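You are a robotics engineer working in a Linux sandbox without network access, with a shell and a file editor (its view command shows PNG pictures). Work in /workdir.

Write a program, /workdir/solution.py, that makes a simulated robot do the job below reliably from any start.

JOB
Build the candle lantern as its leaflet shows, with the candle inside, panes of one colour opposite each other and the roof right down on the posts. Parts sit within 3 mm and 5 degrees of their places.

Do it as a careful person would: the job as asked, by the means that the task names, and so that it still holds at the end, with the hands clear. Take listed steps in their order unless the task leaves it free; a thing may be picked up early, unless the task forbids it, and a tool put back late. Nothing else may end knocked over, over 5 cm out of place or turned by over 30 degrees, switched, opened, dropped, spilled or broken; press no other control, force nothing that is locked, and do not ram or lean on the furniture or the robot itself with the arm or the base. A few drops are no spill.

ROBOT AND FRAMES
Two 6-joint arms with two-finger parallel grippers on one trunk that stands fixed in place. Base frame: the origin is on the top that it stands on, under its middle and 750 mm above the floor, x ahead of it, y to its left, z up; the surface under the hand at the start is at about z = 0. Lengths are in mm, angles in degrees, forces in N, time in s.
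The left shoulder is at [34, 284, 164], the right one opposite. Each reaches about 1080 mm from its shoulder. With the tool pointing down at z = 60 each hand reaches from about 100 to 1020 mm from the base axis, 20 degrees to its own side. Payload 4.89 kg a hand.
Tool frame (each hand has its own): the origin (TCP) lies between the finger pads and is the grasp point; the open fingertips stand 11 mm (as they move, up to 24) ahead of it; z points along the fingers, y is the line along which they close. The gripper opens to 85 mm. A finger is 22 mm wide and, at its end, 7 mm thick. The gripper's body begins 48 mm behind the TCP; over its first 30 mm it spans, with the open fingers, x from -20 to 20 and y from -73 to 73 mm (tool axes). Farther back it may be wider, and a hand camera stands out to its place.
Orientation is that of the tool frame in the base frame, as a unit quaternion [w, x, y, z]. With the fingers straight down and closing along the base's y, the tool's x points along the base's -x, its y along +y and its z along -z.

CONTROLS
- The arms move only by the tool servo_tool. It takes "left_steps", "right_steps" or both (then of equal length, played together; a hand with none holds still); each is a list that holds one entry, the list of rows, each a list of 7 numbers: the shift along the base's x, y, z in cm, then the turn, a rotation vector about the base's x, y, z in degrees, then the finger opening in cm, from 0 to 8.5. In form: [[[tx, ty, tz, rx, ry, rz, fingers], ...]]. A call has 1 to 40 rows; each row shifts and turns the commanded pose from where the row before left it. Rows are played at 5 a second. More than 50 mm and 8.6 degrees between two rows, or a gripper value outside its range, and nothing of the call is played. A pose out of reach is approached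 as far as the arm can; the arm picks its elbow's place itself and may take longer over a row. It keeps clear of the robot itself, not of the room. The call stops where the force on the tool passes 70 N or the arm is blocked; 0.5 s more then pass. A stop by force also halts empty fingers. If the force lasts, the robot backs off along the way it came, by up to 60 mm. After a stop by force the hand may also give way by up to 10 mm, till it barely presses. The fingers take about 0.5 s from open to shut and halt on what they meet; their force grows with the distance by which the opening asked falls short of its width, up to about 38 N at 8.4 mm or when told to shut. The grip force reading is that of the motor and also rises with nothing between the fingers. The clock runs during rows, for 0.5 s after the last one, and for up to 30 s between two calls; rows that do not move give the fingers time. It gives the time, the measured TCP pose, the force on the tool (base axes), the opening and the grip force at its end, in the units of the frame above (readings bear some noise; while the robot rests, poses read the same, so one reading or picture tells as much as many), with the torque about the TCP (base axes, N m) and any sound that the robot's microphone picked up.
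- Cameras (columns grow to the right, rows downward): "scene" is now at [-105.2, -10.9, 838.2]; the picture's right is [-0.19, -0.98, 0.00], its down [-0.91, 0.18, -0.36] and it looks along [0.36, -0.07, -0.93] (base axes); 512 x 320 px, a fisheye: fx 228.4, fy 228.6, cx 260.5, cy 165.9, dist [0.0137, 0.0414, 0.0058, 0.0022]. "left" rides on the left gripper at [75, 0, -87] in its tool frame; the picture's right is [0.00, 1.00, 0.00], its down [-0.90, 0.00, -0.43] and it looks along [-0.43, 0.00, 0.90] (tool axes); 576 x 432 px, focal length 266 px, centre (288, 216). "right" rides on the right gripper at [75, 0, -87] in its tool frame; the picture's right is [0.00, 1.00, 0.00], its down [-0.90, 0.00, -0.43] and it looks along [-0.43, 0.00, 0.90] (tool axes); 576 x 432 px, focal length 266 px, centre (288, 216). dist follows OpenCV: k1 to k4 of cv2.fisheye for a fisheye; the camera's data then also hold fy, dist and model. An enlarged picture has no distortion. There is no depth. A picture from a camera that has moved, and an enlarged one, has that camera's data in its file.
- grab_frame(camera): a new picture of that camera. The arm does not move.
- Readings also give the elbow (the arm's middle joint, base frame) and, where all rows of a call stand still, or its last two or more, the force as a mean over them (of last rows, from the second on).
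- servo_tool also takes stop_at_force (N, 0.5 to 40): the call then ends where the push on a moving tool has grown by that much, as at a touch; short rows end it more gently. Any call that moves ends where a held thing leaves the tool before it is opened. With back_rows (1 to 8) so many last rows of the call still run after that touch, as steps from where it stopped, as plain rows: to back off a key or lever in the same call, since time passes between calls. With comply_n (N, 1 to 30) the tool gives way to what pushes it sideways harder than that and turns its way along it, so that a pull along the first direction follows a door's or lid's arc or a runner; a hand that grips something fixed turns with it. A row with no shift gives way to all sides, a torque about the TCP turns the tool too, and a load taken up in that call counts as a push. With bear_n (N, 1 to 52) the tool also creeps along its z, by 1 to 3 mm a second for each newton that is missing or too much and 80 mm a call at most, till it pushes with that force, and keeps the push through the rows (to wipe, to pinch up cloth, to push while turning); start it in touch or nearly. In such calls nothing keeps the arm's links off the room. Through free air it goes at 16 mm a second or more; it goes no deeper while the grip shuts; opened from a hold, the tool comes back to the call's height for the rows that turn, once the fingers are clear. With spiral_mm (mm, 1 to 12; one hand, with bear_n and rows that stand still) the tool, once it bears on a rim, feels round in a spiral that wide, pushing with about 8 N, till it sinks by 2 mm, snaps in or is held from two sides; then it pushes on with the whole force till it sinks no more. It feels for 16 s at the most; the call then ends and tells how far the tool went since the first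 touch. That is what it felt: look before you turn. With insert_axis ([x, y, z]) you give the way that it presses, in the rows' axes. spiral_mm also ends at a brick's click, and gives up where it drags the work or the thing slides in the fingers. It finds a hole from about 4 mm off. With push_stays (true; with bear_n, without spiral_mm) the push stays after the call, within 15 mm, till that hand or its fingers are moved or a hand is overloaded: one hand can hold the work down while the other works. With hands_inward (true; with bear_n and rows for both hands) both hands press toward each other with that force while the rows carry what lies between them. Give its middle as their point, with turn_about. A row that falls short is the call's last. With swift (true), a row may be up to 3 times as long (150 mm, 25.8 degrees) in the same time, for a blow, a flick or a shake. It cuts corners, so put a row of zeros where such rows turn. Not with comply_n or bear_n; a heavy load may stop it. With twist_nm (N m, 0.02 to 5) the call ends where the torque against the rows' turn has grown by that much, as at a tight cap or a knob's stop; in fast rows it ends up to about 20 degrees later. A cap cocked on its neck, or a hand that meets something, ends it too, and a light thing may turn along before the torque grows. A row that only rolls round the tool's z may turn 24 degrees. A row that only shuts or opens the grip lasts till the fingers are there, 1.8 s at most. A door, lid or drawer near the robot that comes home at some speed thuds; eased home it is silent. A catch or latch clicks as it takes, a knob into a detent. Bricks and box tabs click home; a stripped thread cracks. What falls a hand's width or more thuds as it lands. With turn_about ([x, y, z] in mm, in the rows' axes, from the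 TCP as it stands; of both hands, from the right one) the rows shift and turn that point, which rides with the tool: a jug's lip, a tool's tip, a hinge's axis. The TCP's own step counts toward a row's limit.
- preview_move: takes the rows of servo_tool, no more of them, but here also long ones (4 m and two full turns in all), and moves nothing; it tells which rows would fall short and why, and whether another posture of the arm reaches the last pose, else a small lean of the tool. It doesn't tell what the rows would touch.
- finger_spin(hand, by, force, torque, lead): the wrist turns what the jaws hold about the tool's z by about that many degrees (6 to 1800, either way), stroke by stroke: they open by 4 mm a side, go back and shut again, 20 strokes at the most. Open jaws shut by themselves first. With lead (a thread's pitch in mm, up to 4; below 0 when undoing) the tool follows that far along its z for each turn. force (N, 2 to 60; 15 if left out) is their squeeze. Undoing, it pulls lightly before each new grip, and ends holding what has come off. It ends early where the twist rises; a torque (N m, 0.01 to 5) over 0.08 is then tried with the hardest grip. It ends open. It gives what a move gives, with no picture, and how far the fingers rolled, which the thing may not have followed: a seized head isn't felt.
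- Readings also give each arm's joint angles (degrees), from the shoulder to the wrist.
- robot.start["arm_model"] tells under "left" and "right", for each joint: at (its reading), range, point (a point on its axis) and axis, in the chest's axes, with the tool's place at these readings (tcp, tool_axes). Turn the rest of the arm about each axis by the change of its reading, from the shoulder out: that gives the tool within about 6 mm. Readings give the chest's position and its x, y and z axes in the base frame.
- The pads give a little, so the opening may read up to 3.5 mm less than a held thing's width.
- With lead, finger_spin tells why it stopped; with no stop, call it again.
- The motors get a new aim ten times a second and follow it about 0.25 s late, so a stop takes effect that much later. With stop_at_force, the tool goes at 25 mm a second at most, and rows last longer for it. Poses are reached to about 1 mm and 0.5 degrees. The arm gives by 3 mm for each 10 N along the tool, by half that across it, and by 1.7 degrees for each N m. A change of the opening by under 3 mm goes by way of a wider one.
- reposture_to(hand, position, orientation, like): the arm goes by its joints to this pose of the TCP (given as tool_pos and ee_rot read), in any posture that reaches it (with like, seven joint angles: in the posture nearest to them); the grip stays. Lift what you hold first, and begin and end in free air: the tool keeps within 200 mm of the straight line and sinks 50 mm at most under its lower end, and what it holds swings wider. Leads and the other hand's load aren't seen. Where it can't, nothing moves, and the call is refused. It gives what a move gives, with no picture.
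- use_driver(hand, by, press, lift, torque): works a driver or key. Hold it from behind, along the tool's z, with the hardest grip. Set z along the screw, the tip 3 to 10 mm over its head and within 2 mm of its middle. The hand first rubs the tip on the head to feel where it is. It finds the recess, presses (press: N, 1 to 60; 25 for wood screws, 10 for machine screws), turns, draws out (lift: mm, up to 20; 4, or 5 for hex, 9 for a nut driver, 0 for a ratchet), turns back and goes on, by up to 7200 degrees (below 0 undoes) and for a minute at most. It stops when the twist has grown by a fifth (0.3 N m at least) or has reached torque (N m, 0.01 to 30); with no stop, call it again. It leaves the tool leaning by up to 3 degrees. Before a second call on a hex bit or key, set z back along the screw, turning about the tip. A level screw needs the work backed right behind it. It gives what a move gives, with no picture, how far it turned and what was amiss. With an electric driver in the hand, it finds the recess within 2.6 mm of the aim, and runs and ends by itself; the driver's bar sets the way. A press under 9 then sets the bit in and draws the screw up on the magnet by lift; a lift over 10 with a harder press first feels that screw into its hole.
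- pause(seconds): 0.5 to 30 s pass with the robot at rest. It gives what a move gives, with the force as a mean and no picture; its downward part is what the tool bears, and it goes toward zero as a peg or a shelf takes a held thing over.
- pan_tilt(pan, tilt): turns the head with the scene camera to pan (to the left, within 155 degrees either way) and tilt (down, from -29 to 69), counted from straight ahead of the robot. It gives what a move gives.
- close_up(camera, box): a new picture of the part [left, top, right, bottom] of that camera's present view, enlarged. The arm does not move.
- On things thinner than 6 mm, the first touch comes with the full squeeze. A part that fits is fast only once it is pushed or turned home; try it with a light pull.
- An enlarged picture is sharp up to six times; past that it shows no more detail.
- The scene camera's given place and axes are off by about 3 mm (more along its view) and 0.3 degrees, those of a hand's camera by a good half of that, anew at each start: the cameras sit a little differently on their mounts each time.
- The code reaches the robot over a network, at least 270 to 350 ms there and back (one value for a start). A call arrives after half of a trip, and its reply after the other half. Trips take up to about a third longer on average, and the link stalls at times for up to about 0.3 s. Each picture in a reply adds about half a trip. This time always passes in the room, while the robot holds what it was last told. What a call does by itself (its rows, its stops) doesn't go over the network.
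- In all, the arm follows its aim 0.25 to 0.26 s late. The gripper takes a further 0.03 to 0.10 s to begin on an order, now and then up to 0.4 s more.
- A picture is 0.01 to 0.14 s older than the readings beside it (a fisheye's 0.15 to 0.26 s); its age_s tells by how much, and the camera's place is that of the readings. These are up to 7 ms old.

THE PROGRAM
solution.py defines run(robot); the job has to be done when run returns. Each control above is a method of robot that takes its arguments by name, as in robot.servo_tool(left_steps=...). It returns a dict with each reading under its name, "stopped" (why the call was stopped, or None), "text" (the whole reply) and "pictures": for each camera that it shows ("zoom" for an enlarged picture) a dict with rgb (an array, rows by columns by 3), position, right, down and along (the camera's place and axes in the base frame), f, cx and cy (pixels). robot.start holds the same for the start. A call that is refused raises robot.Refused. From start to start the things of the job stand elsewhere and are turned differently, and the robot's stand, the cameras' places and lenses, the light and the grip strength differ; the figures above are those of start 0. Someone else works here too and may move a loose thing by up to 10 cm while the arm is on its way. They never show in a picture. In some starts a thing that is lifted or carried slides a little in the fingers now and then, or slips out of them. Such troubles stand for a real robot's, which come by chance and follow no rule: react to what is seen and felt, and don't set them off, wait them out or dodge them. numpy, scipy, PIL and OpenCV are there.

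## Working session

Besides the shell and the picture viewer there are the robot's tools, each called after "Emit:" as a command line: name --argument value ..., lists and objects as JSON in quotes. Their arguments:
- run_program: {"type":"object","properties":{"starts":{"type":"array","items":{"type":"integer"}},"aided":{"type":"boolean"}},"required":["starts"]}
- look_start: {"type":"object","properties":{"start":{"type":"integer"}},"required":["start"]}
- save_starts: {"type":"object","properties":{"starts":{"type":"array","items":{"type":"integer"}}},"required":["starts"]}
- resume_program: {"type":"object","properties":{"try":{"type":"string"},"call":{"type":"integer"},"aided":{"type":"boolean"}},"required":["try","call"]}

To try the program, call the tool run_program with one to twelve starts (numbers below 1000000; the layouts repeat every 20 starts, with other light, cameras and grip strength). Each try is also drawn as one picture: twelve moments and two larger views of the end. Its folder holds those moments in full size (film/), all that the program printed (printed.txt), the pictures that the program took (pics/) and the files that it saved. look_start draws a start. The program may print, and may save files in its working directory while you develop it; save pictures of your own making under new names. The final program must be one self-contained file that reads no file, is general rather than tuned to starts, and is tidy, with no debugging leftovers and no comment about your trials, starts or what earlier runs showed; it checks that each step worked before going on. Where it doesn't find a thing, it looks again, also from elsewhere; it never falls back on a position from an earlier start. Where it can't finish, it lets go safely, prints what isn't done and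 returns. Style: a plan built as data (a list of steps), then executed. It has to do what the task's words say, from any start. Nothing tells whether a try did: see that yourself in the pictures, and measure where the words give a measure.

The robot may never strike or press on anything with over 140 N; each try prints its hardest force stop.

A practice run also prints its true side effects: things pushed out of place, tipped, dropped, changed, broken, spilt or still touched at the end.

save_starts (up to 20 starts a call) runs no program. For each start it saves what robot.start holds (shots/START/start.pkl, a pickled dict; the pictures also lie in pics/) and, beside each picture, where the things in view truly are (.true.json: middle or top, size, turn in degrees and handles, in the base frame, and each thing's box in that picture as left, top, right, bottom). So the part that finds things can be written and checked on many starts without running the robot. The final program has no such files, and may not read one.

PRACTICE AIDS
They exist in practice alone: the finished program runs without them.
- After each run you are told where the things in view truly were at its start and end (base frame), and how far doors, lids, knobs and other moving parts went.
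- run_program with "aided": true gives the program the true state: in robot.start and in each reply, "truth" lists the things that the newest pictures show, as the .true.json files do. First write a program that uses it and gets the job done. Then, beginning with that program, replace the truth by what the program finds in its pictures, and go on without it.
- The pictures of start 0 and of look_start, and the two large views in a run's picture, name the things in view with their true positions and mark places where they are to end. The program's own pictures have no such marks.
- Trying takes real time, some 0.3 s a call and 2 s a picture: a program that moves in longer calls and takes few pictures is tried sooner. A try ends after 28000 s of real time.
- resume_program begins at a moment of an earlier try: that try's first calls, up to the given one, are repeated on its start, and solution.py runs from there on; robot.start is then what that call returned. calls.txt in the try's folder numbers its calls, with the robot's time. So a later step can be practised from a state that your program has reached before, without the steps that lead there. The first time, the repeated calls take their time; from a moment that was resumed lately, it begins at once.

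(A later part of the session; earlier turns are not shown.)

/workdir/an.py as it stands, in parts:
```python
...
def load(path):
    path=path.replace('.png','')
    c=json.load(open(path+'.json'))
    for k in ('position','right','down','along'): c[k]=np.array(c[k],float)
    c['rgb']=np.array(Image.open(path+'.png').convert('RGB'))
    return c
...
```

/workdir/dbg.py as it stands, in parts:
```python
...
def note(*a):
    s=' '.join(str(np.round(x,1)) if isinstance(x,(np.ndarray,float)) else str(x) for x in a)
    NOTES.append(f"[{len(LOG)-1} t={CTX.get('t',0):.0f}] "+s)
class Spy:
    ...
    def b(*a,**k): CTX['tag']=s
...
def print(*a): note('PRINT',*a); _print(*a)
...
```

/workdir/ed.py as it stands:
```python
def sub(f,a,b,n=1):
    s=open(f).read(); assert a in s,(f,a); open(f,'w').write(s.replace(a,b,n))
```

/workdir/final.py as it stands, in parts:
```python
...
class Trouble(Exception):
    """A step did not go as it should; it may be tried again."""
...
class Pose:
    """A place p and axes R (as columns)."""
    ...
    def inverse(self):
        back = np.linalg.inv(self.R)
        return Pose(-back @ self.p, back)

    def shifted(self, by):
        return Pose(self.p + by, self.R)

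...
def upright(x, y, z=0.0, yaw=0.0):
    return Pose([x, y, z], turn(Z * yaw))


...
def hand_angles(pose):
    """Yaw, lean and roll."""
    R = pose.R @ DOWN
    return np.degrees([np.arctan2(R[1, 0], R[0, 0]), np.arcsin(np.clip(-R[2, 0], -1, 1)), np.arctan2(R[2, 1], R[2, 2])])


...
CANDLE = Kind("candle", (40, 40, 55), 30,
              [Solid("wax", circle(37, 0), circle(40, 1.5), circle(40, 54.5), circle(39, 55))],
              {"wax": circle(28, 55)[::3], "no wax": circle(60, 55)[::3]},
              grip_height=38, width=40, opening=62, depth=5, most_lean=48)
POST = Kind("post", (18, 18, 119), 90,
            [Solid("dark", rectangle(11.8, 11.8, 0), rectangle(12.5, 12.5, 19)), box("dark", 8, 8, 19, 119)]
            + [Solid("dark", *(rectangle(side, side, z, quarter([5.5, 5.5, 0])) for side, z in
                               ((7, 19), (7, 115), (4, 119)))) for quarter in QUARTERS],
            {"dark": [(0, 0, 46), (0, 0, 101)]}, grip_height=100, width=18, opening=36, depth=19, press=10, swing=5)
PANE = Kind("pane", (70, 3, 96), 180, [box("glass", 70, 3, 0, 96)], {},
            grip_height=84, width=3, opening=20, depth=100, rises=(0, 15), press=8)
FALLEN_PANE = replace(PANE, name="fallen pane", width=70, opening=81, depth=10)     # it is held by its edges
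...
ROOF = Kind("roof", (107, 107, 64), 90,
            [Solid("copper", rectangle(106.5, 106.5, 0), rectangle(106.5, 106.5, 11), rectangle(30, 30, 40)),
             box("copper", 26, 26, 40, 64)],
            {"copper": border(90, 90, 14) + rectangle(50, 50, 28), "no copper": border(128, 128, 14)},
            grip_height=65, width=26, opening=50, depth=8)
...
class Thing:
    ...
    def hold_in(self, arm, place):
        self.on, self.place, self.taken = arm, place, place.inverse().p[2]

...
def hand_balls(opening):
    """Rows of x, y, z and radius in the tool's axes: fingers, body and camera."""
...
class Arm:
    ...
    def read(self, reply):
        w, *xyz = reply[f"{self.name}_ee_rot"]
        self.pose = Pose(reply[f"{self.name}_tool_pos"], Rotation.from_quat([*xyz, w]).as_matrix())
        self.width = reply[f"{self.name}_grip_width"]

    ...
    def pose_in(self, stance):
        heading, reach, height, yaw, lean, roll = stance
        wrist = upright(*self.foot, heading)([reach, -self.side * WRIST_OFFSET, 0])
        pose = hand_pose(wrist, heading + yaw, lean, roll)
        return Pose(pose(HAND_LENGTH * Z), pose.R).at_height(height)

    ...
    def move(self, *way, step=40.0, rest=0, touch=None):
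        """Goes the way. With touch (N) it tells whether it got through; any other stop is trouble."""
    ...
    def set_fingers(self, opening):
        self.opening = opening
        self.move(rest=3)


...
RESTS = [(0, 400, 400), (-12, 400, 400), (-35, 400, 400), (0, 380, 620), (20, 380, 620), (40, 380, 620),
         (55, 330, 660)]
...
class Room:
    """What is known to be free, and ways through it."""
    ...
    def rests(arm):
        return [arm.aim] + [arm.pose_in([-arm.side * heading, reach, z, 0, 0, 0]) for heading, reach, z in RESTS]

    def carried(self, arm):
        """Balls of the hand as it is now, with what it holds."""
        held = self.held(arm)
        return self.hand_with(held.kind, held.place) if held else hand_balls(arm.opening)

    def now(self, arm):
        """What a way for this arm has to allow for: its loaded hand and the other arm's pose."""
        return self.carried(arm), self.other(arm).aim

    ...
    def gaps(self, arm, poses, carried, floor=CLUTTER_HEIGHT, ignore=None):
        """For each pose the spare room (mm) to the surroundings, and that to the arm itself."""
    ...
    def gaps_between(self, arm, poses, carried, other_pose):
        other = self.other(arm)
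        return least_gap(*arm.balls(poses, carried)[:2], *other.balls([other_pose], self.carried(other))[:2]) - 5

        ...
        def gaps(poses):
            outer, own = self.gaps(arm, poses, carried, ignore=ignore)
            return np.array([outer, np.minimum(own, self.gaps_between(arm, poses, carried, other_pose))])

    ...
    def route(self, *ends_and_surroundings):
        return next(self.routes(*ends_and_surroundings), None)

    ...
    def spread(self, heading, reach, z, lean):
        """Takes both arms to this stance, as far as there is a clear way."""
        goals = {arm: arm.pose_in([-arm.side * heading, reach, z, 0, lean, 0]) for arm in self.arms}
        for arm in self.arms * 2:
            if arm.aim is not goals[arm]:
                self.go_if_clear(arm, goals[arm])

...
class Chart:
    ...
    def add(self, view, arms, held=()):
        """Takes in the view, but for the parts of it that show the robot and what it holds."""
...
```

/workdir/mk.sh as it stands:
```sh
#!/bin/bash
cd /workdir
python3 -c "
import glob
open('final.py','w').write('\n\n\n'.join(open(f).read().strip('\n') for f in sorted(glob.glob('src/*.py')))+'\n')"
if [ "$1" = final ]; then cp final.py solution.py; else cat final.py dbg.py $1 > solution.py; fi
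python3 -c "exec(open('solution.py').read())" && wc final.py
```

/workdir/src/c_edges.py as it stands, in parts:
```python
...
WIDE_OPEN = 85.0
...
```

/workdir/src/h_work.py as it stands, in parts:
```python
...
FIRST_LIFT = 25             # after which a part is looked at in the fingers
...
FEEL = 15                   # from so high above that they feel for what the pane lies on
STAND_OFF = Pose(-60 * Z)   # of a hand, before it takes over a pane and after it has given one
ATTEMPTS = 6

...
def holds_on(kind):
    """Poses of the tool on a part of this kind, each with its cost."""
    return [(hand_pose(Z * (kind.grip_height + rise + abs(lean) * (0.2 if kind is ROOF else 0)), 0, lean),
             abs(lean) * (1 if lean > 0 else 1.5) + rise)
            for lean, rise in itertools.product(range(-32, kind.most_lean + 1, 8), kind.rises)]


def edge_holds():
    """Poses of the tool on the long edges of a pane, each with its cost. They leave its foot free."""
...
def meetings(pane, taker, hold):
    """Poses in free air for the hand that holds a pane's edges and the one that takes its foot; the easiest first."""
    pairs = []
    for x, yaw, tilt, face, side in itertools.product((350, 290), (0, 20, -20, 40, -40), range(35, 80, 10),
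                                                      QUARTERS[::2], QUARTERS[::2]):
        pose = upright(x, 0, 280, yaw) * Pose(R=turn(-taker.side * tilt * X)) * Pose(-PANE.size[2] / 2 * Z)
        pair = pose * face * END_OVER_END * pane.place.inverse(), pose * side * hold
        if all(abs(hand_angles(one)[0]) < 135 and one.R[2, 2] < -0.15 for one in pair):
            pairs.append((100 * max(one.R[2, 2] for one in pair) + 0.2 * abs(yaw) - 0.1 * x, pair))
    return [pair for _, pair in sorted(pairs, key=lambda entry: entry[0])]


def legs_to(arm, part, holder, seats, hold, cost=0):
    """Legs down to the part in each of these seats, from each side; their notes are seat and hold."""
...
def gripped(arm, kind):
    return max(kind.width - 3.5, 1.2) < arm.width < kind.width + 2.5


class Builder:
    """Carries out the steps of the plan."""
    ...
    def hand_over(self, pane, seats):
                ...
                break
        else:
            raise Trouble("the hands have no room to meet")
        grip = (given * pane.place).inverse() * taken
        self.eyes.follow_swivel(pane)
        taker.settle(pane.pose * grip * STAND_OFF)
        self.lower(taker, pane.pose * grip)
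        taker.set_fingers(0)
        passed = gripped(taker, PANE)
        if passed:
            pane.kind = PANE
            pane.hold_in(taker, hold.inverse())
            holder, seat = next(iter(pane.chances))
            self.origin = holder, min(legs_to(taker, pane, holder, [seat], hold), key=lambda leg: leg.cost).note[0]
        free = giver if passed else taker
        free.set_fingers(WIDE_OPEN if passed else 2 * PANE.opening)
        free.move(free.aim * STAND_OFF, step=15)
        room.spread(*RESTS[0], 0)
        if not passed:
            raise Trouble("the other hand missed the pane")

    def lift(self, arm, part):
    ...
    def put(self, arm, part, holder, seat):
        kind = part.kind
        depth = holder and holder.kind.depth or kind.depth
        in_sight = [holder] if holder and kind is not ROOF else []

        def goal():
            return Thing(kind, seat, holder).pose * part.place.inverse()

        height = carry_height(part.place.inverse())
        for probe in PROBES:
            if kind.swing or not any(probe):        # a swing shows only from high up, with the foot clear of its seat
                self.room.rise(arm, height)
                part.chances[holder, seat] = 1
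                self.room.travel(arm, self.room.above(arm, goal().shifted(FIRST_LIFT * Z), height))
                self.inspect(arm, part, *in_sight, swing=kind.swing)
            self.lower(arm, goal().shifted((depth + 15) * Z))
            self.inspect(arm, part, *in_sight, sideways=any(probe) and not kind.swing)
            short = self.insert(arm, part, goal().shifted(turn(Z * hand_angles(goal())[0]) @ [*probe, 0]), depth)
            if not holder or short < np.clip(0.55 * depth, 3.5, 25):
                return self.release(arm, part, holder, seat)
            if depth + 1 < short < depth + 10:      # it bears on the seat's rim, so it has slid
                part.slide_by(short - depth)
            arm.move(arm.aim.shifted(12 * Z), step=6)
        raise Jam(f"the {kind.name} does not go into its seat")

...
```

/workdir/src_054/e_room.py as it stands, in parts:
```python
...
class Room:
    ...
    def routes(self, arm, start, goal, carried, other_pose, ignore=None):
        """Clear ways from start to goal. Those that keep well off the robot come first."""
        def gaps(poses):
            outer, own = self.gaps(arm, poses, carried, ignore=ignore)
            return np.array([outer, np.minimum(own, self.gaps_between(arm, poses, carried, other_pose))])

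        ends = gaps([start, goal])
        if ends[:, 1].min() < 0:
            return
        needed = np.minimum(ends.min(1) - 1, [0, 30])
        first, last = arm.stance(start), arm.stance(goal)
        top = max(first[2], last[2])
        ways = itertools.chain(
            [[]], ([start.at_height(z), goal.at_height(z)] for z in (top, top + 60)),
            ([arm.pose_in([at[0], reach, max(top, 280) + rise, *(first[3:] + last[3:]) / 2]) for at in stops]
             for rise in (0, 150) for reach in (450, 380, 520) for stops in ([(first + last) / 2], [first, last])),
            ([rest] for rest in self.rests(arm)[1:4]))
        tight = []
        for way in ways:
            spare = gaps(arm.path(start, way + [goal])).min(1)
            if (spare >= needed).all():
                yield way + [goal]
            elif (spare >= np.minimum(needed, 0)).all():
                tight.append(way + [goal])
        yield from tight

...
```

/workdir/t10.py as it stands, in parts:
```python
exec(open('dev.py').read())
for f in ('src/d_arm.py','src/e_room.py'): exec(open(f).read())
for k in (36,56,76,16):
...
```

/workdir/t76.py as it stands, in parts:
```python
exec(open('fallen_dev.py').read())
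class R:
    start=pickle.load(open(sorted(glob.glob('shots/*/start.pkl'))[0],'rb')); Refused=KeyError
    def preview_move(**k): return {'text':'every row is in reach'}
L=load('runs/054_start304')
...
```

```bash
cd /workdir; python3 - <<'E'
from ed import sub
sub('src/h_work.py','''        passed = gripped(taker, PANE)
        if passed:
            pane.kind = PANE
            pane.hold_in(taker, hold.inverse())
            holder, seat = next(iter(pane.chances))
            self.origin = holder, min(legs_to(taker, pane, holder, [seat], hold), key=lambda leg: leg.cost).note[0]
        free = giver if passed else taker
        free.set_fingers(WIDE_OPEN if passed else 2 * PANE.opening)
        free.move(free.aim * STAND_OFF, step=15)
        room.spread(*RESTS[0], 0)
        if not passed:
            raise Trouble("the other hand missed the pane")
''','''        if gripped(taker, PANE):
            giver.set_fingers(WIDE_OPEN)
            pane.kind = PANE
            pane.hold_in(taker, hold.inverse())
            holder, seat = next(iter(pane.chances))
            self.origin = holder, min(legs_to(taker, pane, holder, [seat], hold), key=lambda leg: leg.cost).note[0]
        else:
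            taker.set_fingers(2 * PANE.opening)
        taker.move(taker.aim * STAND_OFF, taken * STAND_OFF, step=15)
        room.spread(*RESTS[0], 0)
        if pane.on is giver:
            raise Trouble("the other hand missed the pane")
''')
sub('src/h_work.py','''STAND_OFF = Pose(-60 * Z)   # of a hand, before it takes over a pane and after it has given one
ATTEMPTS = 6''','''STAND_OFF = Pose(-70 * Z)   # of a hand, before and after it takes over a pane
ATTEMPTS = 8''')
E
./mk.sh
cat > t64.py <<'E'
exec(open('fallen_dev.py').read())
class R:
    start=pickle.load(open(sorted(glob.glob('shots/*/start.pkl'))[0],'rb')); Refused=KeyError
    def preview_move(**k): return {'text':'every row is in reach'}
room=Room(R); room.front=540
for a in room.arms: a.aim=a.pose=room.rests(a)[1]
room.base.place=upright(224,-156)
for taker,giver in (room.arms,room.arms[::-1]):
  pane=room.kit[-1]
  for hold,cost in edge_holds():
    if round(hold.p[2]) not in (48,72): continue
    pane.kind=FALLEN_PANE; pane.on=giver;pane.place=hold.inverse(); out=None; h=holds_on(PANE)[8][0]; taker.opening=40
    for k,(g,t) in enumerate(meetings(pane,taker,h)):
        if room.gaps(taker,[t,t*STAND_OFF],hand_balls(40)).min()>=0 and room.route(giver,giver.aim,g,*room.now(giver)) and room.route(taker,taker.aim,t*STAND_OFF,hand_balls(40),g):
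            pane.kind=PANE; pane.hold_in(taker,h.inverse()); giver.opening=85
            out=k,room.gaps_between(taker,[t*STAND_OFF],room.carried(taker),g).round(),bool(room.route(taker,t*STAND_OFF,taker.aim,room.carried(taker),g)),bool(room.route(giver,g,giver.aim,room.carried(giver),taker.aim)); break
    print(giver.name[0],round(hold.p[2]),round(np.degrees(np.arccos(-hold.R[2,2])))*int(np.sign(hold.p[1])),*out or [None],end=' | ')
E
python3 t64.py; echo; grep -H "TAKE" runs/0[345]*/notes.txt | python3 -c "
import sys,re,collections
d=collections.defaultdict(set)
for l in sys.stdin:
    m=re.search(r'start(\d+).*TAKE (\w+) \w+ \[.*?\] \[(.*?)\]',l)
    lean=round(float(m[3].split()[1]))
    if abs(lean)>4: d[int(m[1])%20].add((m[2],lean))
for k in sorted(d): print(k,sorted(d[k]))"
cat > x_slid.py <<'E'
# test: parts are gripped higher than the program knows, after its first look at them
SLID=set(); _lift0=Builder.lift
def lift0(b,arm,part):
    _lift0(b,arm,part)
    if CTX['step'] in SLID or abs(hand_angles(arm.pose)[1])<4: return
    SLID.add(CTX['step'])
    s={CANDLE:21,POST:18,PANE:14,ROOF:7}[part.kind]-(part.kind is PANE and part.taken>90)*8
    arm.move(arm.aim.shifted(-FIRST_LIFT*Z),step=4,touch=6); arm.set_fingers(part.kind.opening); arm.move(arm.aim.shifted(s*Z),rest=2); arm.set_fingers(0)
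    arm.move(arm.aim.shifted(FIRST_LIFT*Z),step=10); note('FORCED',s)
Builder.lift=lift0
E
```

```text
 1630 10218 83364 final.py
r 48 42 11 [10.] True True | r 48 -42 3 [10.] True True | r 48 50 2 [9.] True True | r 48 -50 1 [9.] True True | r 48 58 3 [9.] True True | r 48 -58 2 [9.] True True | r 48 66 2 [9.] True True | r 48 -66 0 [9.] True True | r 48 74 2 [9.] True True | r 48 -74 0 [9.] True True | r 48 82 1 [9.] True True | r 48 -82 0 [9.] True True | r 48 90 2 [10.] True True | r 48 -90 0 [10.] True True | r 72 42 11 [29.] True True | r 72 -42 3 [29.] True True | r 72 50 7 [29.] True True | r 72 -50 1 [29.] True True | r 72 58 11 [29.] True True | r 72 -58 2 [29.] True True | r 72 66 8 [29.] True True | r 72 -66 0 [29.] True True | r 72 74 8 [29.] True True | r 72 -74 0 [29.] True True | r 72 82 11 [30.] True True | r 72 -82 0 [30.] True True | r 72 90 7 [31.] True True | r 72 -90 0 [31.] True True | l 48 42 10 [10.] True True | l 48 -42 2 [10.] True True | l 48 50 1 [9.] True True | l 48 -50 1 [9.] True True | l 48 58 2 [9.] True True | l 48 -58 2 [9.] True True | l 48 66 1 [9.] True True | l 48 -66 0 [9.] True True | l 48 74 1 [9.] True True | l 48 -74 0 [9.] True True | l 48 82 1 [9.] True True | l 48 -82 0 [9.] True True | l 48 90 1 [10.] True True | l 48 -90 0 [10.] True True | l 72 42 10 [29.] True True | l 72 -42 2 [29.] True True | l 72 50 6 [29.] True True | l 72 -50 1 [29.] True True | l 72 58 14 [29.] True True | l 72 -58 2 [29.] True True | l 72 66 7 [29.] True True | l 72 -66 0 [29.] True True | l 72 74 None | l 72 -74 0 [29.] True True | l 72 82 25 [30.] True True | l 72 -82 0 [30.] True True | l 72 90 17 [31.] True True | l 72 -90 0 [31.] True True | 
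1 [('candle', 32), ('pane', -8)]
3 [('candle', 8), ('pane', 8)]
10 [('candle', 16)]
14 [('candle', 8)]
16 [('candle', 8), ('candle', 16), ('pane', 8), ('roof', 16), ('roof', 24)]
17 [('candle', 8), ('pane', 24)]
```

```bash
cd /workdir; python3 - <<'E'
from ed import sub
sub('src/h_work.py','range(35, 80, 10)','range(30, 81, 5)')
E
./mk.sh; sed -i 's/not in (48,72)/not in (48,60,72,84)/' t64.py; time python3 t64.py | tr '|' '\n' | grep -v "True True"; ./mk.sh x_slid.py
```

```text
 1630 10218 83363 final.py
 l 72 74 None 
 l 84 42 None 
 l 84 50 None 
 l 84 58 None 
 l 84 66 None 
 l 84 74 None 
 l 84 82 None 
 
 1630 10218 83363 final.py
real	1m7.146s
user	1m5.248s
sys	0m2.025s
```

Emit:
run_program --starts '[321,336,337,343,330]' --aided true

```text
start 321: the program ran to its end; ended at 838 s after 594 calls; force stops 0; side effects: none; picture: runs/055_start321/film.png
truly, at the start (base frame, mm): lantern base middle [224.0, -156.0, 14.0], turned 69.0 degrees; lantern post middle [409.0, 89.0, 69.0], turned -99.0 degrees; lantern post middle [418.0, 148.0, 69.0], turned -99.0 degrees; lantern post middle [359.0, 157.0, 69.0], turned -99.0 degrees; lantern post middle [349.0, 98.0, 69.0], turned -99.0 degrees; lantern pane middle [236.0, -364.0, 56.0], turned -67.0 degrees; lantern pane middle [325.0, -327.0, 56.0], turned -67.0 degrees; lantern pane middle [280.0, -345.0, 56.0], turned -67.0 degrees; lantern candle middle [22.0, -205.0, 28.0], turned -174.0 degrees; lantern roof middle [244.0, 40.0, 32.0], turned -174.0 degrees; lantern leaflet middle [509.0, -206.0, 133.0], turned -81.0 degrees; post block middle [384.0, 123.0, 14.0], turned -99.0 degrees; pane block middle [258.0, -354.0, 13.0], turned -67.0 degrees; wick rod middle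 [319.0, 316.0, 71.0], turned 90.0 degrees
truly, at the end (base frame, mm): lantern base middle [224.0, -156.0, 14.0], turned 69.0 degrees; lantern post middle [172.0, -179.0, 69.0], turned 159.0 degrees; lantern post middle [247.0, -208.0, 69.0], turned -111.0 degrees; lantern post middle [201.0, -104.0, 69.0], turned -111.0 degrees; lantern post middle [276.0, -133.0, 69.0], turned -111.0 degrees; lantern pane middle [186.0, -141.0, 76.0], turned 69.0 degrees; lantern candle middle [223.0, -156.0, 51.0], turned 146.0 degrees; lantern roof middle [224.0, -156.0, 152.0], turned 159.0 degrees; wick rod middle [319.0, 316.0, 71.0], turned 90.0 degrees; lantern leaflet middle [509.0, -206.0, 133.0], turned -81.0 degrees; wick rod middle [317.0, 372.0, 71.0], turned 90.0 degrees; wick rod middle [263.0, 318.0, 71.0], turned 90.0 degrees; wick rod middle [261.0, 372.0, 71.0], turned 90.0 degrees; rod block middle [290.0, 345.0, 20.0], turned -90.0 degrees; pane block middle [292.0, -344.0, 13.0], turned -67.0 degrees; post block middle [384.0, 124.0, 14.0], turned -99.0 degrees
amber pane 1 between the posts: no arm had room for it
The lantern is built.

start 336: the program ran to its end; ended at 782 s after 536 calls; force stops 0; side effects: none; picture: runs/055_start336/film.png
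truly, at the start (base frame, mm): lantern base middle [401.0, -282.0, 14.0], turned 144.0 degrees; lantern post middle [451.0, -111.0, 69.0], turned -93.0 degrees; lantern post middle [454.0, -51.0, 69.0], turned -93.0 degrees; lantern post middle [394.0, -48.0, 69.0], turned -93.0 degrees; lantern post middle [391.0, -108.0, 69.0], turned -93.0 degrees; lantern pane middle [269.0, -553.0, 56.0], turned -66.0 degrees; lantern pane middle [313.0, -534.0, 56.0], turned -66.0 degrees; lantern pane middle [401.0, -495.0, 56.0], turned -66.0 degrees; lantern pane middle [357.0, -515.0, 56.0], turned -66.0 degrees; lantern candle middle [223.0, -273.0, 28.0], turned 58.0 degrees; lantern roof middle [93.0, -236.0, 32.0], turned 100.0 degrees; wick rod middle [419.0, 116.0, 71.0], turned 90.0 degrees; wick rod middle [363.0, 118.0, 71.0], turned 90.0 degrees; wick rod middle [361.0, 172.0, 71.0], turned 90.0 degrees; wick rod middle [417.0, 172.0, 71.0], turned 90.0 degrees; post block middle [423.0, -80.0, 14.0], turned -93.0 degrees
truly, at the end (base frame, mm): lantern base middle [401.0, -282.0, 14.0], turned 144.0 degrees; lantern post middle [392.0, -226.0, 69.0], turned -126.0 degrees; lantern post middle [345.0, -291.0, 69.0], turned -125.0 degrees; lantern post middle [410.0, -338.0, 69.0], turned -125.0 degrees; lantern post middle [457.0, -273.0, 69.0], turned -126.0 degrees; lantern pane middle [368.0, -259.0, 76.0], turned 55.0 degrees; lantern candle middle [401.0, -282.0, 51.0], turned -30.0 degrees; lantern roof middle [401.0, -282.0, 152.0], turned -35.0 degrees; wick rod middle [417.0, 172.0, 71.0], turned 90.0 degrees; wick rod middle [361.0, 172.0, 71.0], turned 90.0 degrees; wick rod middle [419.0, 116.0, 71.0], turned 90.0 degrees; wick rod middle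 [363.0, 118.0, 71.0], turned 90.0 degrees; lantern leaflet middle [619.0, -227.0, 133.0], turned -88.0 degrees; taper rack leaflet middle [639.0, 370.0, 133.0], turned -90.0 degrees; rack base middle [390.0, 370.0, 59.0], turned -90.0 degrees; rod block middle [390.0, 145.0, 20.0], turned -90.0 degrees
candle into the round recess: the right arm stopped short: stopped in row 5 (right hand): the held thing left the tool; the commanded pose is now the measured one
candle into the round recess: the candle slid in the fingers
The lantern is built.

start 337: the program ran to its end; ended at 728 s after 481 calls; force stops 0; side effects: none; picture: runs/055_start337/film.png
truly, at the start (base frame, mm): lantern base middle [426.0, -249.0, 14.0], turned -86.0 degrees; lantern post middle [444.0, -57.0, 69.0], turned -69.0 degrees; lantern post middle [423.0, -1.0, 69.0], turned -69.0 degrees; lantern post middle [366.0, -22.0, 69.0], turned -69.0 degrees; lantern post middle [387.0, -78.0, 69.0], turned -69.0 degrees; lantern pane middle [237.0, -422.0, 56.0], turned -108.0 degrees; lantern pane middle [283.0, -437.0, 56.0], turned -108.0 degrees; lantern pane middle [374.0, -466.0, 56.0], turned -108.0 degrees; lantern pane middle [329.0, -452.0, 56.0], turned -108.0 degrees; lantern candle middle [264.0, -285.0, 28.0], turned -141.0 degrees; lantern roof middle [109.0, -153.0, 32.0], turned -57.0 degrees; post block middle [405.0, -39.0, 14.0], turned -69.0 degrees; lantern leaflet middle [631.0, -220.0, 133.0], turned -92.0 degrees; pane block middle [306.0, -444.0, 13.0], turned -108.0 degrees; wick rod middle [419.0, 216.0, 71.0], turned 90.0 degrees; wick rod middle [363.0, 218.0, 71.0], turned 90.0 degrees
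truly, at the end (base frame, mm): lantern base middle [427.0, -249.0, 14.0], turned -86.0 degrees; lantern post middle [384.0, -212.0, 69.0], turned -86.0 degrees; lantern post middle [390.0, -292.0, 69.0], turned -85.0 degrees; lantern post middle [463.0, -206.0, 69.0], turned -86.0 degrees; lantern post middle [469.0, -286.0, 69.0], turned -85.0 degrees; lantern pane middle [387.0, -251.0, 76.0], turned 94.0 degrees; lantern candle middle [426.0, -249.0, 51.0], turned -142.0 degrees; lantern roof middle [428.0, -248.0, 152.0], turned -86.0 degrees; wick rod middle [417.0, 272.0, 71.0], turned 90.0 degrees; wick rod middle [419.0, 216.0, 71.0], turned 90.0 degrees; wick rod middle [361.0, 272.0, 71.0], turned 90.0 degrees; wick rod middle [363.0, 218.0, 71.0], turned 90.0 degrees; lantern leaflet middle [631.0, -220.0, 133.0], turned -92.0 degrees; rod block middle [390.0, 245.0, 20.0], turned -90.0 degrees; taper rack leaflet middle [639.0, 470.0, 133.0], turned -90.0 degrees; rack base middle [390.0, 470.0, 59.0], turned -90.0 degrees
The lantern is built.

start 343: the program ran to its end; ended at 647 s after 439 calls; force stops 0; side effects: none; picture: runs/055_start343/film.png
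truly, at the start (base frame, mm): lantern base middle [170.0, 19.0, 14.0], turned 77.0 degrees; lantern post middle [348.0, 179.0, 69.0], turned -85.0 degrees; lantern post middle [343.0, 239.0, 69.0], turned -85.0 degrees; lantern post middle [283.0, 234.0, 69.0], turned -85.0 degrees; lantern post middle [288.0, 174.0, 69.0], turned -85.0 degrees; lantern pane middle [171.0, -254.0, 56.0], turned -69.0 degrees; lantern pane middle [216.0, -236.0, 56.0], turned -69.0 degrees; lantern pane middle [305.0, -202.0, 56.0], turned -69.0 degrees; lantern pane middle [261.0, -219.0, 56.0], turned -69.0 degrees; lantern candle middle [51.0, -165.0, 28.0], turned 172.0 degrees; lantern roof middle [174.0, 211.0, 32.0], turned 80.0 degrees; lantern leaflet middle [463.0, -86.0, 133.0], turned -91.0 degrees; pane block middle [238.0, -228.0, 13.0], turned -69.0 degrees; post block middle [315.0, 206.0, 14.0], turned -85.0 degrees; rod block middle [240.0, 445.0, 20.0], turned -90.0 degrees
truly, at the end (base frame, mm): lantern base middle [170.0, 19.0, 14.0], turned 77.0 degrees; lantern post middle [140.0, 67.0, 69.0], turned -103.0 degrees; lantern post middle [218.0, 49.0, 69.0], turned -104.0 degrees; lantern post middle [121.0, -10.0, 69.0], turned -105.0 degrees; lantern post middle [199.0, -29.0, 69.0], turned -103.0 degrees; lantern pane middle [160.0, -19.0, 76.0], turned -14.0 degrees; lantern pane middle [208.0, 10.0, 76.0], turned -103.0 degrees; lantern pane middle [179.0, 58.0, 76.0], turned -14.0 degrees; lantern pane middle [131.0, 29.0, 76.0], turned -104.0 degrees; lantern candle middle [169.0, 20.0, 51.0], turned -120.0 degrees; lantern roof middle [170.0, 20.0, 152.0], turned 166.0 degrees; lantern leaflet middle [463.0, -86.0, 133.0], turned -91.0 degrees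; wick rod middle [269.0, 416.0, 71.0], turned 90.0 degrees; wick rod middle [267.0, 472.0, 71.0], turned 90.0 degrees; wick rod middle [213.0, 418.0, 71.0], turned 90.0 degrees; post block middle [315.0, 207.0, 14.0], turned -85.0 degrees
The lantern is built.

start 330: the program ran to its end; ended at 661 s after 451 calls; force stops 0; side effects: none; picture: runs/055_start330/film.png
truly, at the start (base frame, mm): lantern base middle [264.0, -40.0, 14.0], turned -60.0 degrees; lantern post middle [286.0, 106.0, 69.0], turned -88.0 degrees; lantern post middle [283.0, 166.0, 69.0], turned -88.0 degrees; lantern post middle [223.0, 164.0, 69.0], turned -88.0 degrees; lantern post middle [226.0, 104.0, 69.0], turned -88.0 degrees; lantern pane middle [173.0, -242.0, 56.0], turned -97.0 degrees; lantern pane middle [221.0, -248.0, 56.0], turned -97.0 degrees; lantern pane middle [316.0, -259.0, 56.0], turned -97.0 degrees; lantern pane middle [269.0, -253.0, 56.0], turned -97.0 degrees; lantern candle middle [80.0, -68.0, 28.0], turned 102.0 degrees; lantern roof middle [55.0, 129.0, 32.0], turned 166.0 degrees; lantern leaflet middle [473.0, -30.0, 133.0], turned -93.0 degrees; pane block middle [245.0, -250.0, 13.0], turned -97.0 degrees; post block middle [255.0, 135.0, 14.0], turned -88.0 degrees; wick rod middle [269.0, 416.0, 71.0], turned 90.0 degrees
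truly, at the end (base frame, mm): lantern base middle [264.0, -40.0, 14.0], turned -60.0 degrees; lantern post middle [249.0, -95.0, 69.0], turned -150.0 degrees; lantern post middle [209.0, -26.0, 69.0], turned -150.0 degrees; lantern post middle [278.0, 15.0, 69.0], turned -150.0 degrees; lantern post middle [319.0, -54.0, 69.0], turned -59.0 degrees; lantern pane middle [244.0, -5.0, 76.0], turned 31.0 degrees; lantern pane middle [298.0, -19.0, 76.0], turned 120.0 degrees; lantern pane middle [284.0, -74.0, 76.0], turned -150.0 degrees; lantern pane middle [229.0, -61.0, 76.0], turned -60.0 degrees; lantern candle middle [263.0, -40.0, 51.0], turned 156.0 degrees; lantern roof middle [264.0, -41.0, 152.0], turned 120.0 degrees; wick rod middle [269.0, 416.0, 71.0], turned 90.0 degrees; wick rod middle [267.0, 472.0, 71.0], turned 90.0 degrees; wick rod middle [213.0, 418.0, 71.0], turned 90.0 degrees; lantern leaflet middle [473.0, -30.0, 133.0], turned -93.0 degrees; wick rod middle [211.0, 472.0, 71.0], turned 90.0 degrees
The lantern is built.
```

```bash
cd /workdir; grep -h -A6 FORCED runs/055*/notes.txt | grep -E "FORCED|slide|insert|JAM|STOP" | cut -c1-140 | head -70
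```

```text
[12 t=102] FORCED 21
[13 t=107]  slide candle lean 31 true [-11.8   0.3  17.7] tilt 0 fit [-9.  14.5] 0.5 used [-9.  14.5] w 39.8
[14 t=117]  slide candle lean 32 true [-3.2  0.3  3.6] tilt 0 fit [ 0.1 -0.1] 0.6 used [ 0.1 -0.1] w 39.8
[14 t=126]  JAM candle [-0.3 -0.5  4.9] [ 0.2 -0.7  1.3]
[15 t=130]  slide candle lean 32 true [-3.6  0.3  3.4] tilt 0 fit [-0.9 -0.6] 0.4 used [0. 0.] w 39.8
[55 t=522] FORCED 14
[56 t=527]  slide pane lean -8 true [ 3.1  0.5 23. ] tilt 3 fit [ 2.  14.1] 0.8 used [ 2.  14.1] w 2.9
[57 t=532]  slide pane lean -8 true [ 1.2 -0.5  9.3] tilt 3 fit [0.  0.1] 0.8 used [0.  0.1] w 2.9
[57 t=535]  JAM pane [  0.4  -1.  106.8] [0.1 1.1 1. ]
[58 t=539]  slide pane lean -8 true [ 0.1 -0.3  1.7] tilt 3 fit [-1.4  0.2] 0.5 used [-1.4  0.2] w 2.9
[12 t=92] FORCED 21
[13 t=98]  slide candle lean 16 true [-4.5  0.3 22.2] tilt 0 fit [-8.6 30.3] 0.5 used [-8.6 30.3] w 40.4
[14 t=105]  slide candle lean 16 true [ 4.3  0.2 -8.6] tilt 0 fit [-0.2  0.8] 0.5 used [-0.2  0.8] w 40.4
[14 t=114]  insert candle [  0.6  -0.3 -10.2] [ 0.4 -0.1  0.7]
[15 t=110] FORCED 21
[15 t=114] STOPPED stopped in row 5 (right hand): the held thing left the tool; the commanded pose is now the measured one
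[64 t=492] FORCED 14
[65 t=498]  slide pane lean 8 true [-1.4 -0.1 13.4] tilt 0 fit [-2.  14.1] 1.0 used [-2.  14.1] w 2.7
[66 t=504]  slide pane lean 8 true [ 0.7 -0.3 -0.8] tilt 0 fit [-0.1  0.4] 1.0 used [-0.1  0.4] w 2.7
[66 t=519]  insert pane [ 0.1 -0.1 -0.8] [-0.2 -0.3  1. ]
[92 t=738] FORCED 7
[93 t=746]  slide roof lean 24 true [-2.2 -0.4  6. ] tilt 0 fit [-3.2  5.7] 1.0 used [-2.6  5.9] w 26.2
[94 t=752]  slide roof lean 24 true [ 0.   0.  -0.2] tilt 0 fit [-0.5 -0.3] 1.0 used [ 0. -0.] w 26.2
[94 t=763]  insert roof [ 0.3 -0.5  0.3] [0.6 0.3 1.3]
[12 t=104] FORCED 21
[13 t=109]  slide candle lean 8 true [-2.3 -0.1 19.8] tilt 0 fit [-3.1 21.3] 0.8 used [-3.1 21.3] w 39.3
[14 t=118]  slide candle lean 8 true [ 0.5 -0.1 -1.5] tilt 0 fit [ 0.1 -0.5] 0.5 used [ 0.1 -0.5] w 39.3
[14 t=128]  insert candle [ 0.1 -0.3 -0.5] [0.4 0.5 1. ]
[49 t=428] FORCED 14
[50 t=434]  slide pane lean 24 true [-5.5  0.4 13.5] tilt 0 fit [-5.8 13. ] 0.9 used [-5.8 13. ] w 2.7
[51 t=440]  slide pane lean 24 true [-0.1 -0.2  0. ] tilt 0 fit [  5.7 -12.8] 0.7 used [  5.8 -13. ] w 2.7
[51 t=443]  JAM pane [  3.1   0.6 114.1] [-0.7  0.   1.1]
[52 t=451]  slide pane lean 24 true [-6.3  0.2 13.2] tilt 0 fit [-0.2 -0.1] 0.4 used [0. 0.] w 2.7
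```

```bash
cd /workdir; sed -n '/FORCED 14/,/check pane/p' runs/055_start337/notes.txt | grep -v track | cut -c1-140; sed -n '/FORCED/,/TAKE post/p' runs/055_start336/notes.txt | cut -c1-170;  sed -n '/FORCED/,/TAKE post/p' runs/055_start321/notes.txt | cut -c1-170 | head -14
```

```text
[49 t=428] FORCED 14
[50 t=434]  slide pane lean 24 true [-5.5  0.4 13.5] tilt 0 fit [-5.8 13. ] 0.9 used [-5.8 13. ] w 2.7
[51 t=440]  slide pane lean 24 true [-0.1 -0.2  0. ] tilt 0 fit [  5.7 -12.8] 0.7 used [  5.8 -13. ] w 2.7
[51 t=443]  JAM pane [  3.1   0.6 114.1] [-0.7  0.   1.1]
[52 t=451]  slide pane lean 24 true [-6.3  0.2 13.2] tilt 0 fit [-0.2 -0.1] 0.4 used [0. 0.] w 2.7
[52 t=465]  insert pane [-0.5 -0.7 15. ] [-3.8  0.6  1.8]
[53 t=470]  check pane 1.0 [ 0.3 -0.2  1.4] err [-0.2  0.1  0. ] yaw -0.7 tilt 0
[15 t=110] FORCED 21
[15 t=114] STOPPED stopped in row 5 (right hand): the held thing left the tool; the commanded pose is now the measured one
[15 t=114] PRINT candle into the round recess: the right arm stopped short: stopped in row 5 (right hand): the held thing left the tool; the commanded pose is now the mea
[18 t=124] survey [-844.  736.] [('base', [401.0, -282.0], -35), ('lock', [424.0, -77.0], -3), ('rack', [334.0, -527.0], -66), ('ndle', [209.0, -257.0], 12), ('roof', [93
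[18 t=124] TAKE candle right [ 208.8 -256.7] [42. 16.  0.] h 38.0
[19 t=131]  track take andle [0.12, 1.0] 82 moved 6.8 err [ 0.3 -0.1 -0.5] yaw -0.0 tilt 0
[20 t=141]  confirm andle 1.0 0.2
[21 t=148]  confirm andle 0.7 0.2
[22 t=153]  slideL candle lean 16 true [-3.2  0.6 12.4] tilt 1 fit [-3.5 12.3] 0.6 used [-3.5 12.3] w 39.6
[22 t=161] PRINT candle into the round recess: the candle slid in the fingers
[25 t=171] survey [-844.  736.] [('base', [401.0, -282.0], -35), ('lock', [424.0, -77.0], -3), ('rack', [334.0, -527.0], -66), ('ndle', [212.0, -251.0], 42), ('roof', [93
[25 t=171] TAKE candle right [ 212.3 -250.8] [72.  8.  0.] h 38.0
[26 t=178]  track take andle [0.97, 0.97] 86 moved 1.6 err [ 0.4  0.2 -0.5] yaw -0.0 tilt 0
[27 t=188]  confirm andle 0.9 0.4
[28 t=194]  confirm andle 0.6 0.7
[29 t=198]  slideL candle lean 8 true [ 0.1 -0.4 -0.2] tilt 0 fit [ 0.  -0.3] 0.8 used [0. 0.] w 40.0
[30 t=205]  slide candle lean 8 true [0.2 0.2 0.3] tilt 0 fit [ 0.  -0.1] 0.7 used [0. 0.] w 40.0
[30 t=205]  track put base [1.0, 1.0] 52 moved 0.3 err [-0.  -0.3  0. ] yaw 0.6 tilt 0
[31 t=215]  slide candle lean 8 true [-0.1  0.1  0.2] tilt 0 fit [-0.  0.] 1.0 used [ 0. -0.] w 40.0
[31 t=215]  track put base [0.96, 0.96] 72 moved 0.2 err [ 0.2 -0.3  0. ] yaw 0.5 tilt 0
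[31 t=226]  insert candle [-0.4  0.7  0.2] [-1.3 -0.4  2.2]
[32 t=234]  track check base [0.99, 0.99] 101 moved 0.3 err [ 0.2 -0.   0. ] yaw 0.5 tilt 0
[32 t=234]  check candle 1.0 [-0.2  0.5  1.6] err [ 0.2 -0.  -0.5] yaw -0.0 tilt 0
[32 t=234] TAKE post right [ 392.  -105.2] [-3. -0.  0.] h 100.0
[64 t=492] FORCED 14
[65 t=498]  slide pane lean 8 true [-1.4 -0.1 13.4] tilt 0 fit [-2.  14.1] 1.0 used [-2.  14.1] w 2.7
[65 t=498]  track put base [0.81, 0.82] 170 moved 0.9 err [ 0.8 -0.2  0. ] yaw 0.7 tilt 0
[66 t=504]  slide pane lean 8 true [ 0.7 -0.3 -0.8] tilt 0 fit [-0.1  0.4] 1.0 used [-0.1  0.4] w 2.7
[66 t=504]  track put base [0.81, 0.81] 193 moved 0.3 err [ 0.7 -0.5  0. ] yaw 0.7 tilt 0
[66 t=519]  insert pane [ 0.1 -0.1 -0.8] [-0.2 -0.3  1. ]
[67 t=526]  track check base [0.78, 0.78] 330 moved 0.6 err [ 0.3 -0.   0. ] yaw 0.7 tilt 0
[67 t=526]  check pane 0.9 [-2.7  0.9  2.8] err [0.4 0.4 0. ] yaw -0.3 tilt 0
[67 t=526] TAKE pane right [ 401.5 -495.3] [-66.  -0.   0.] h 84.0
[68 t=530]  track take  rack [0.98, 0.98] 386 moved 0.7 err [ 1.  -0.1  0. ] yaw -0.2 tilt 0
[69 t=538]  confirm  rack 1.0 0.3
[70 t=546]  confirm  rack 0.9 0.6
[71 t=550]  slideL pane lean 0 true [ 0.1  0.1 -0.6] tilt 0 fit [0.  0.3] 0.7 used [-0. -0.] w 2.8
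[72 t=555]  slide pane lean 0 true [ 0.3 -0.2 -0.1] tilt 0 fit [0.  0.2] 1.0 used [0. 0.] w 2.8
[72 t=555]  track put base [0.87, 0.86] 205 moved 0.2 err [0.2 0.  0. ] yaw 0.7 tilt 0
[73 t=561]  slide pane lean 0 true [ 0.4 -0.4 -0.2] tilt 0 fit [0.  0.3] 1.0 used [0. 0.] w 2.8
[73 t=561]  track put base [0.88, 0.88] 206 moved 0.4 err [ 0.1 -0.3  0. ] yaw 0.6 tilt 0
[73 t=577]  insert pane [0.4 0.2 0. ] [-0.2 -0.3  0.4]
[74 t=584]  track check base [0.88, 0.88] 345 moved 0.4 err [0.3 0.  0. ] yaw 0.7 tilt 0
[74 t=584]  check pane 1.0 [-1.1  1.7  1.8] err [ 0.2 -0.8  0. ] yaw -0.3 tilt 0
[74 t=584] TAKE pane right [ 313.3 -534.6] [-66.  -0.   0.] h 84.0
[75 t=589]  track take  rack [0.98, 0.98] 434 moved 0.5 err [0.6 0.1 0. ] yaw -0.1 tilt 0
[76 t=596]  confirm  rack 1.0 0.3
[77 t=602]  confirm  rack 0.9 0.4
[78 t=606]  slideL pane lean 0 true [ 0.3 -0.2  0.3] tilt 0 fit [-0.   0.4] 0.7 used [ 0. -0.] w 2.9
[79 t=614]  slide pane lean 1 true [0.2 0.2 2.2] tilt 0 fit [-0.   3.3] 0.9 used [-0.   3.3] w 2.9
[79 t=614]  track put base [0.75, 0.75] 193 moved 0.2 err [-0.1 -0.3  0. ] yaw 0.6 tilt 0
[80 t=620]  slide pane lean 0 true [ 0.  0. -1.] tilt 0 fit [ 0. -0.] 1.0 used [ 0. -0.] w 2.9
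[80 t=620]  track put base [0.74, 0.74] 205 moved 0.1 err [-0.2 -0.2  0. ] yaw 0.6 tilt 0
[80 t=636]  insert pane [ 0.2  0.8 -0.6] [-0.1 -0.2  2.8]
[81 t=643]  track check base [0.72, 0.72] 338 moved 0.2 err [ 0.  -0.2  0. ] yaw 0.6 tilt 0
[81 t=643]  check pane 1.0 [-1.1 -0.8  0.1] err [ 0.7 -0.3  0. ] yaw 0.6 tilt 0
[81 t=643] TAKE pane right [ 357.3 -514.8] [-66.  -0.   0.] h 84.0
[82 t=650]  track take  rack [0.98, 0.98] 475 moved 0.0 err [0.6 0.1 0. ] yaw -0.1 tilt 0
[83 t=658]  confirm  rack 1.0 0.5
[84 t=665]  confirm  rack 1.0 0.5
[85 t=669]  slideL pane lean 0 true [-0.3  0.  -0.3] tilt 0 fit [0.  0.2] 1.0 used [-0. -0.] w 2.6
[86 t=677]  slide pane lean -1 true [-0.   0.2 -0.4] tilt 0 fit [0. 0.] 1.0 used [-0. -0.] w 2.6
[86 t=677]  track put base [0.81, 0.81] 202 moved 0.4 err [ 0.1 -0.5  0. ] yaw 0.7 tilt 0
[87 t=681]  slide pane lean -1 true [-0.   0.1 -0.5] tilt 0 fit [0.  0.1] 1.0 used [0. 0.] w 2.6
[87 t=681]  track put base [0.79, 0.79] 204 moved 0.2 err [ 0.2 -0.3  0. ] yaw 0.8 tilt 0
[87 t=697]  insert pane [-0.2  0.1  0.3] [ 0.9 -0.5 -0.2]
[88 t=704]  track check base [0.69, 0.69] 338 moved 0.2 err [ 0.3 -0.1  0. ] yaw 0.6 tilt 0
[88 t=704]  check pane 0.9 [-1.6 -3.3  3.8] err [0.7 0.3 0. ] yaw -0.4 tilt 0
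[88 t=704] TAKE roof right [  92.5 -236.5] [100.  24.   0.] h 69.8
[89 t=709]  track take roof [0.95, 0.96] 201 moved 1.0 err [ 0.  -0.4  0. ] yaw -0.1 tilt 0
[90 t=718]  confirm roof 0.9 0.6
[91 t=725]  confirm roof 0.9 0.4
[92 t=729]  slideL roof lean 24 true [ 0.1 -0.4  0. ] tilt 0 fit [ 0.1 -0.9] 0.9 used [0. 0.] w 26.3
[92 t=738] FORCED 7
[93 t=746]  slide roof lean 24 true [-2.2 -0.4  6. ] tilt 0 fit [-3.2  5.7] 1.0 used [-2.6  5.9] w 26.2
[94 t=752]  slide roof lean 24 true [ 0.   0.  -0.2] tilt 0 fit [-0.5 -0.3] 1.0 used [ 0. -0.] w 26.2
[94 t=763]  insert roof [ 0.3 -0.5  0.3] [0.6 0.3 1.3]
[95 t=770]  check roof 1.0 [ 0.5 -0.5  0.5] err [0.3 0.2 0. ] yaw -0.4 tilt 0
[95 t=770] PRINT The lantern is built.
[95 t=782] cpu 20.0
[12 t=102] FORCED 21
[13 t=107]  slide candle lean 31 true [-11.8   0.3  17.7] tilt 0 fit [-9.  14.5] 0.5 used [-9.  14.5] w 39.8
[13 t=107]  track put base [1.0, 1.0] 24 moved 0.8 err [0.8 0.3 0. ] yaw 0.3 tilt 0
[14 t=117]  slide candle lean 32 true [-3.2  0.3  3.6] tilt 0 fit [ 0.1 -0.1] 0.6 used [ 0.1 -0.1] w 39.8
[14 t=117]  track put base [1.0, 1.0] 69 moved 0.3 err [0.8 0.6 0. ] yaw 0.2 tilt 0
[14 t=126]  JAM candle [-0.3 -0.5  4.9] [ 0.2 -0.7  1.3]
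[15 t=130]  slide candle lean 32 true [-3.6  0.3  3.4] tilt 0 fit [-0.9 -0.6] 0.4 used [0. 0.] w 39.8
[15 t=130]  track put base [0.99, 0.99] 69 moved 0.2 err [0.8 0.5 0. ] yaw 0.2 tilt 0
[15 t=139]  JAM candle [-0.5  0.3  8.8] [-2.2 -2.   5.8]
[16 t=146]  slide candle lean 32 true [-1.2  0.   0.2] tilt 1 fit [-1.2 -0.7] 0.6 used [-1.2 -0.7] w 39.8
[16 t=146]  track put base [1.0, 1.0] 68 moved 0.3 err [0.7 0.7 0. ] yaw 0.2 tilt 0
[16 t=155]  insert candle [ 1.2 -1.   1.2] [0.  0.5 0.7]
[17 t=163]  track check base [1.0, 1.0] 96 moved 0.5 err [0.9 0.2 0. ] yaw 0.2 tilt 0
[17 t=163]  check candle 1.0 [-0.8 -0.1  2.4] err [ 1.5  0.7 -0.5] yaw 0.0 tilt 0
```

```bash
cd /workdir; python3 - <<'E'
from ed import sub
sub('src/h_work.py','itertools.product((350, 290), (0, 20, -20, 40, -40), range(30, 81, 5),','itertools.product((350, 290), range(-60, 61, 20), range(35, 80, 10),')
sub('src/h_work.py','upright(x, 0, 280, yaw)','upright(x, 0, 300, yaw)')
sub('src/h_work.py','if depth + 1 < short < depth + 10: ','if depth + 1 < short < depth + 15: ')
E
./mk.sh; time python3 t64.py | tr '|' '\n' | grep -v "True True"
```

```text
 1630 10216 83361 final.py
 r 84 42 None 
 r 84 58 None 
 r 84 66 None 
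 r 84 74 None 
 l 72 66 None 
 l 72 74 None 
 l 84 42 None 
 l 84 50 None 
 l 84 58 None 
 l 84 66 None 
 l 84 74 None 
 l 84 82 None 
 
real	0m48.435s
user	0m47.873s
sys	0m0.589s
```

```bash
cd /workdir; cat > t77.py <<'E'
exec(open('t64.py').read().split('for taker')[0])
import collections
taker,giver=room.arms[::-1]; pane=room.kit[-1]
for hold,cost in edge_holds():
    key=round(hold.p[2]),round(np.degrees(np.arccos(-hold.R[2,2])))*int(np.sign(hold.p[1]))
    if key not in ((72,66),(84,58),(72,58)): continue
    pane.kind=FALLEN_PANE; pane.on=giver;pane.place=hold.inverse(); h=holds_on(PANE)[8][0]; taker.opening=40
    print(key)
    for k,(g,t) in enumerate(meetings(pane,taker,h)):
        a=room.gaps(taker,[t,t*STAND_OFF],hand_balls(40)).min(1); b=room.gaps(giver,[g],room.carried(giver)).min(1); c=room.gaps_between(taker,[t*STAND_OFF],hand_balls(40),g)
        if min(*a,*b,*c)>-20: print('  ',k,hand_angles(g).round(),a.round(),b.round(),c.round(),bool(room.route(giver,giver.aim,g,*room.now(giver))),bool(room.route(taker,taker.aim,t*STAND_OFF,hand_balls(40),g)))
E
python3 t77.py | head -50
```

```text
(72, 58)
   2 [-110.  -57.   -0.] [ 60. 109.] [ 35. 200.] [35.] False True
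   3 [-70. -57.  -0.] [ 32. 183.] [ 23. 131.] [35.] False True
   4 [-90. -57.  -0.] [ 64. 129.] [ 23. 143.] [35.] False True
   5 [-110.  -67.   -0.] [ 42. 148.] [ 11. 212.] [35.] False True
   6 [-70. -67.  -0.] [ 41. 177.] [42. 99.] [35.] False True
   10 [-110.  -57.   -0.] [31. 83.] [ 40. 199.] [35.] False True
   11 [-70. -57.  -0.] [ 72. 182.] [ -9. 107.] [35.] False True
   17 [-70. -67.  -0.] [ 64. 177.] [16. 68.] [35.] True True
   24 [-50. -67.  -0.] [ 17. 165.] [-13.  80.] [35.] False True
   34 [-70. -77.  -0.] [ 54. 171.] [46. 84.] [35.] False True
   35 [-130.  -47.   -0.] [24. 32.] [  2. 192.] [35.] False True
   41 [-50. -77.  -0.] [-19. 159.] [46. 85.] [35.] False False
   45 [-70. -77.  -0.] [ 53. 172.] [46. 45.] [35.] False True
   51 [-50. -77.  -0.] [ 41. 160.] [43. 63.] [35.] False True
   54 [-30. -77.  -0.] [-14. 145.] [46. 73.] [35.] False False
   55 [-30. -77.  -0.] [-14. 214.] [46. 73.] [35.] False False
(72, 66)
   0 [-90. -59.  -0.] [ 65. 186.] [ 45. 164.] [35.] False True
   1 [-110.  -59.   -0.] [ 42. 148.] [ 26. 202.] [35.] False True
   2 [-70. -59.  -0.] [ 41. 177.] [ 27. 123.] [35.] False True
   3 [-90. -59.  -0.] [ 46. 163.] [ 27. 134.] [35.] False True
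   7 [-110.  -59.   -0.] [  9. 127.] [ 42. 202.] [35.] False True
   8 [-70. -59.  -0.] [ 64. 177.] [-4. 96.] [35.] False True
   11 [-110.  -49.   -0.] [ 60. 109.] [ 46. 190.] [35.] False True
   12 [-70. -49.  -0.] [ 32. 183.] [ 12. 155.] [35.] False True
   15 [-90. -49.  -0.] [ 64. 129.] [ 12. 167.] [35.] False True
   17 [-130.  -49.   -0.] [-6. 85.] [ -7. 195.] [35.] False False
   21 [-110.  -49.   -0.] [31. 83.] [ 32. 189.] [35.] False True
   24 [-70. -69.  -0.] [ 54. 171.] [46. 93.] [35.] False True
   31 [-50. -69.  -0.] [-19. 159.] [32. 94.] [35.] False False
   34 [-70. -69.  -0.] [ 53. 172.] [24. 61.] [35.] False True
   42 [-50. -69.  -0.] [ 41. 160.] [ 1. 74.] [35.] False True
   45 [-130.  -39.   -0.] [24. 32.] [ 20. 183.] [35.] False True
   47 [-30. -69.  -0.] [-14. 145.] [35. 83.] [35.] False False
   48 [-30. -69.  -0.] [-14. 214.] [35. 83.] [35.] False False
   52 [-70. -79.  -0.] [ 68. 165.] [43. 86.] [35.] False True
   59 [-50. -79.  -0.] [ 10. 153.] [38. 86.] [35.] False True
   61 [-70. -79.  -0.] [ 44. 167.] [42. 45.] [35.] False True
   67 [-50. -79.  -0.] [ 66. 154.] [38. 62.] [35.] False True
   68 [-30. -79.  -0.] [ 27. 140.] [38. 72.] [35.] False True
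   69 [-30. -79.  -0.] [ 27. 207.] [38. 72.] [35.] False True
(84, 58)
   2 [-110.  -57.   -0.] [ 60. 109.] [ 24. 201.] [35.] False True
   3 [-70. -57.  -0.] [ 32. 183.] [ 24. 123.] [35.] False True
   4 [-90. -57.  -0.] [ 64. 129.] [ 29. 139.] [35.] False True
   5 [-110.  -67.   -0.] [ 42. 148.] [ -1. 212.] [35.] False True
   6 [-70. -67.  -0.] [ 41. 177.] [44. 87.] [35.] False True
   10 [-110.  -57.   -0.] [31. 83.] [ 43. 200.] [35.] False True
   11 [-70. -57.  -0.] [ 72. 182.] [-7. 97.] [35.] False True
```

```bash
cd /workdir; python3 - <<'E'
from ed import sub
sub('src/e_room.py','''            ([rest] for rest in self.rests(arm)[1:4]))''','''            ([rest] for rest in self.rests(arm)[1:4]),
            ([arm.pose_in([at[0], 330, max(top, 280), at[3], 0, 0])] for at in (first, last)))''')
sub('src/h_work.py','range(-60, 61, 20)','range(-40, 41, 20)')
sub('src/h_work.py','upright(x, 0, 300, yaw)','upright(x, 0, 280, yaw)')
E
./mk.sh; time python3 t64.py | tr '|' '\n' | grep -v "True True"
```

```text
 1631 10228 83456 final.py
 
real	0m11.188s
user	0m11.119s
sys	0m0.224s
```

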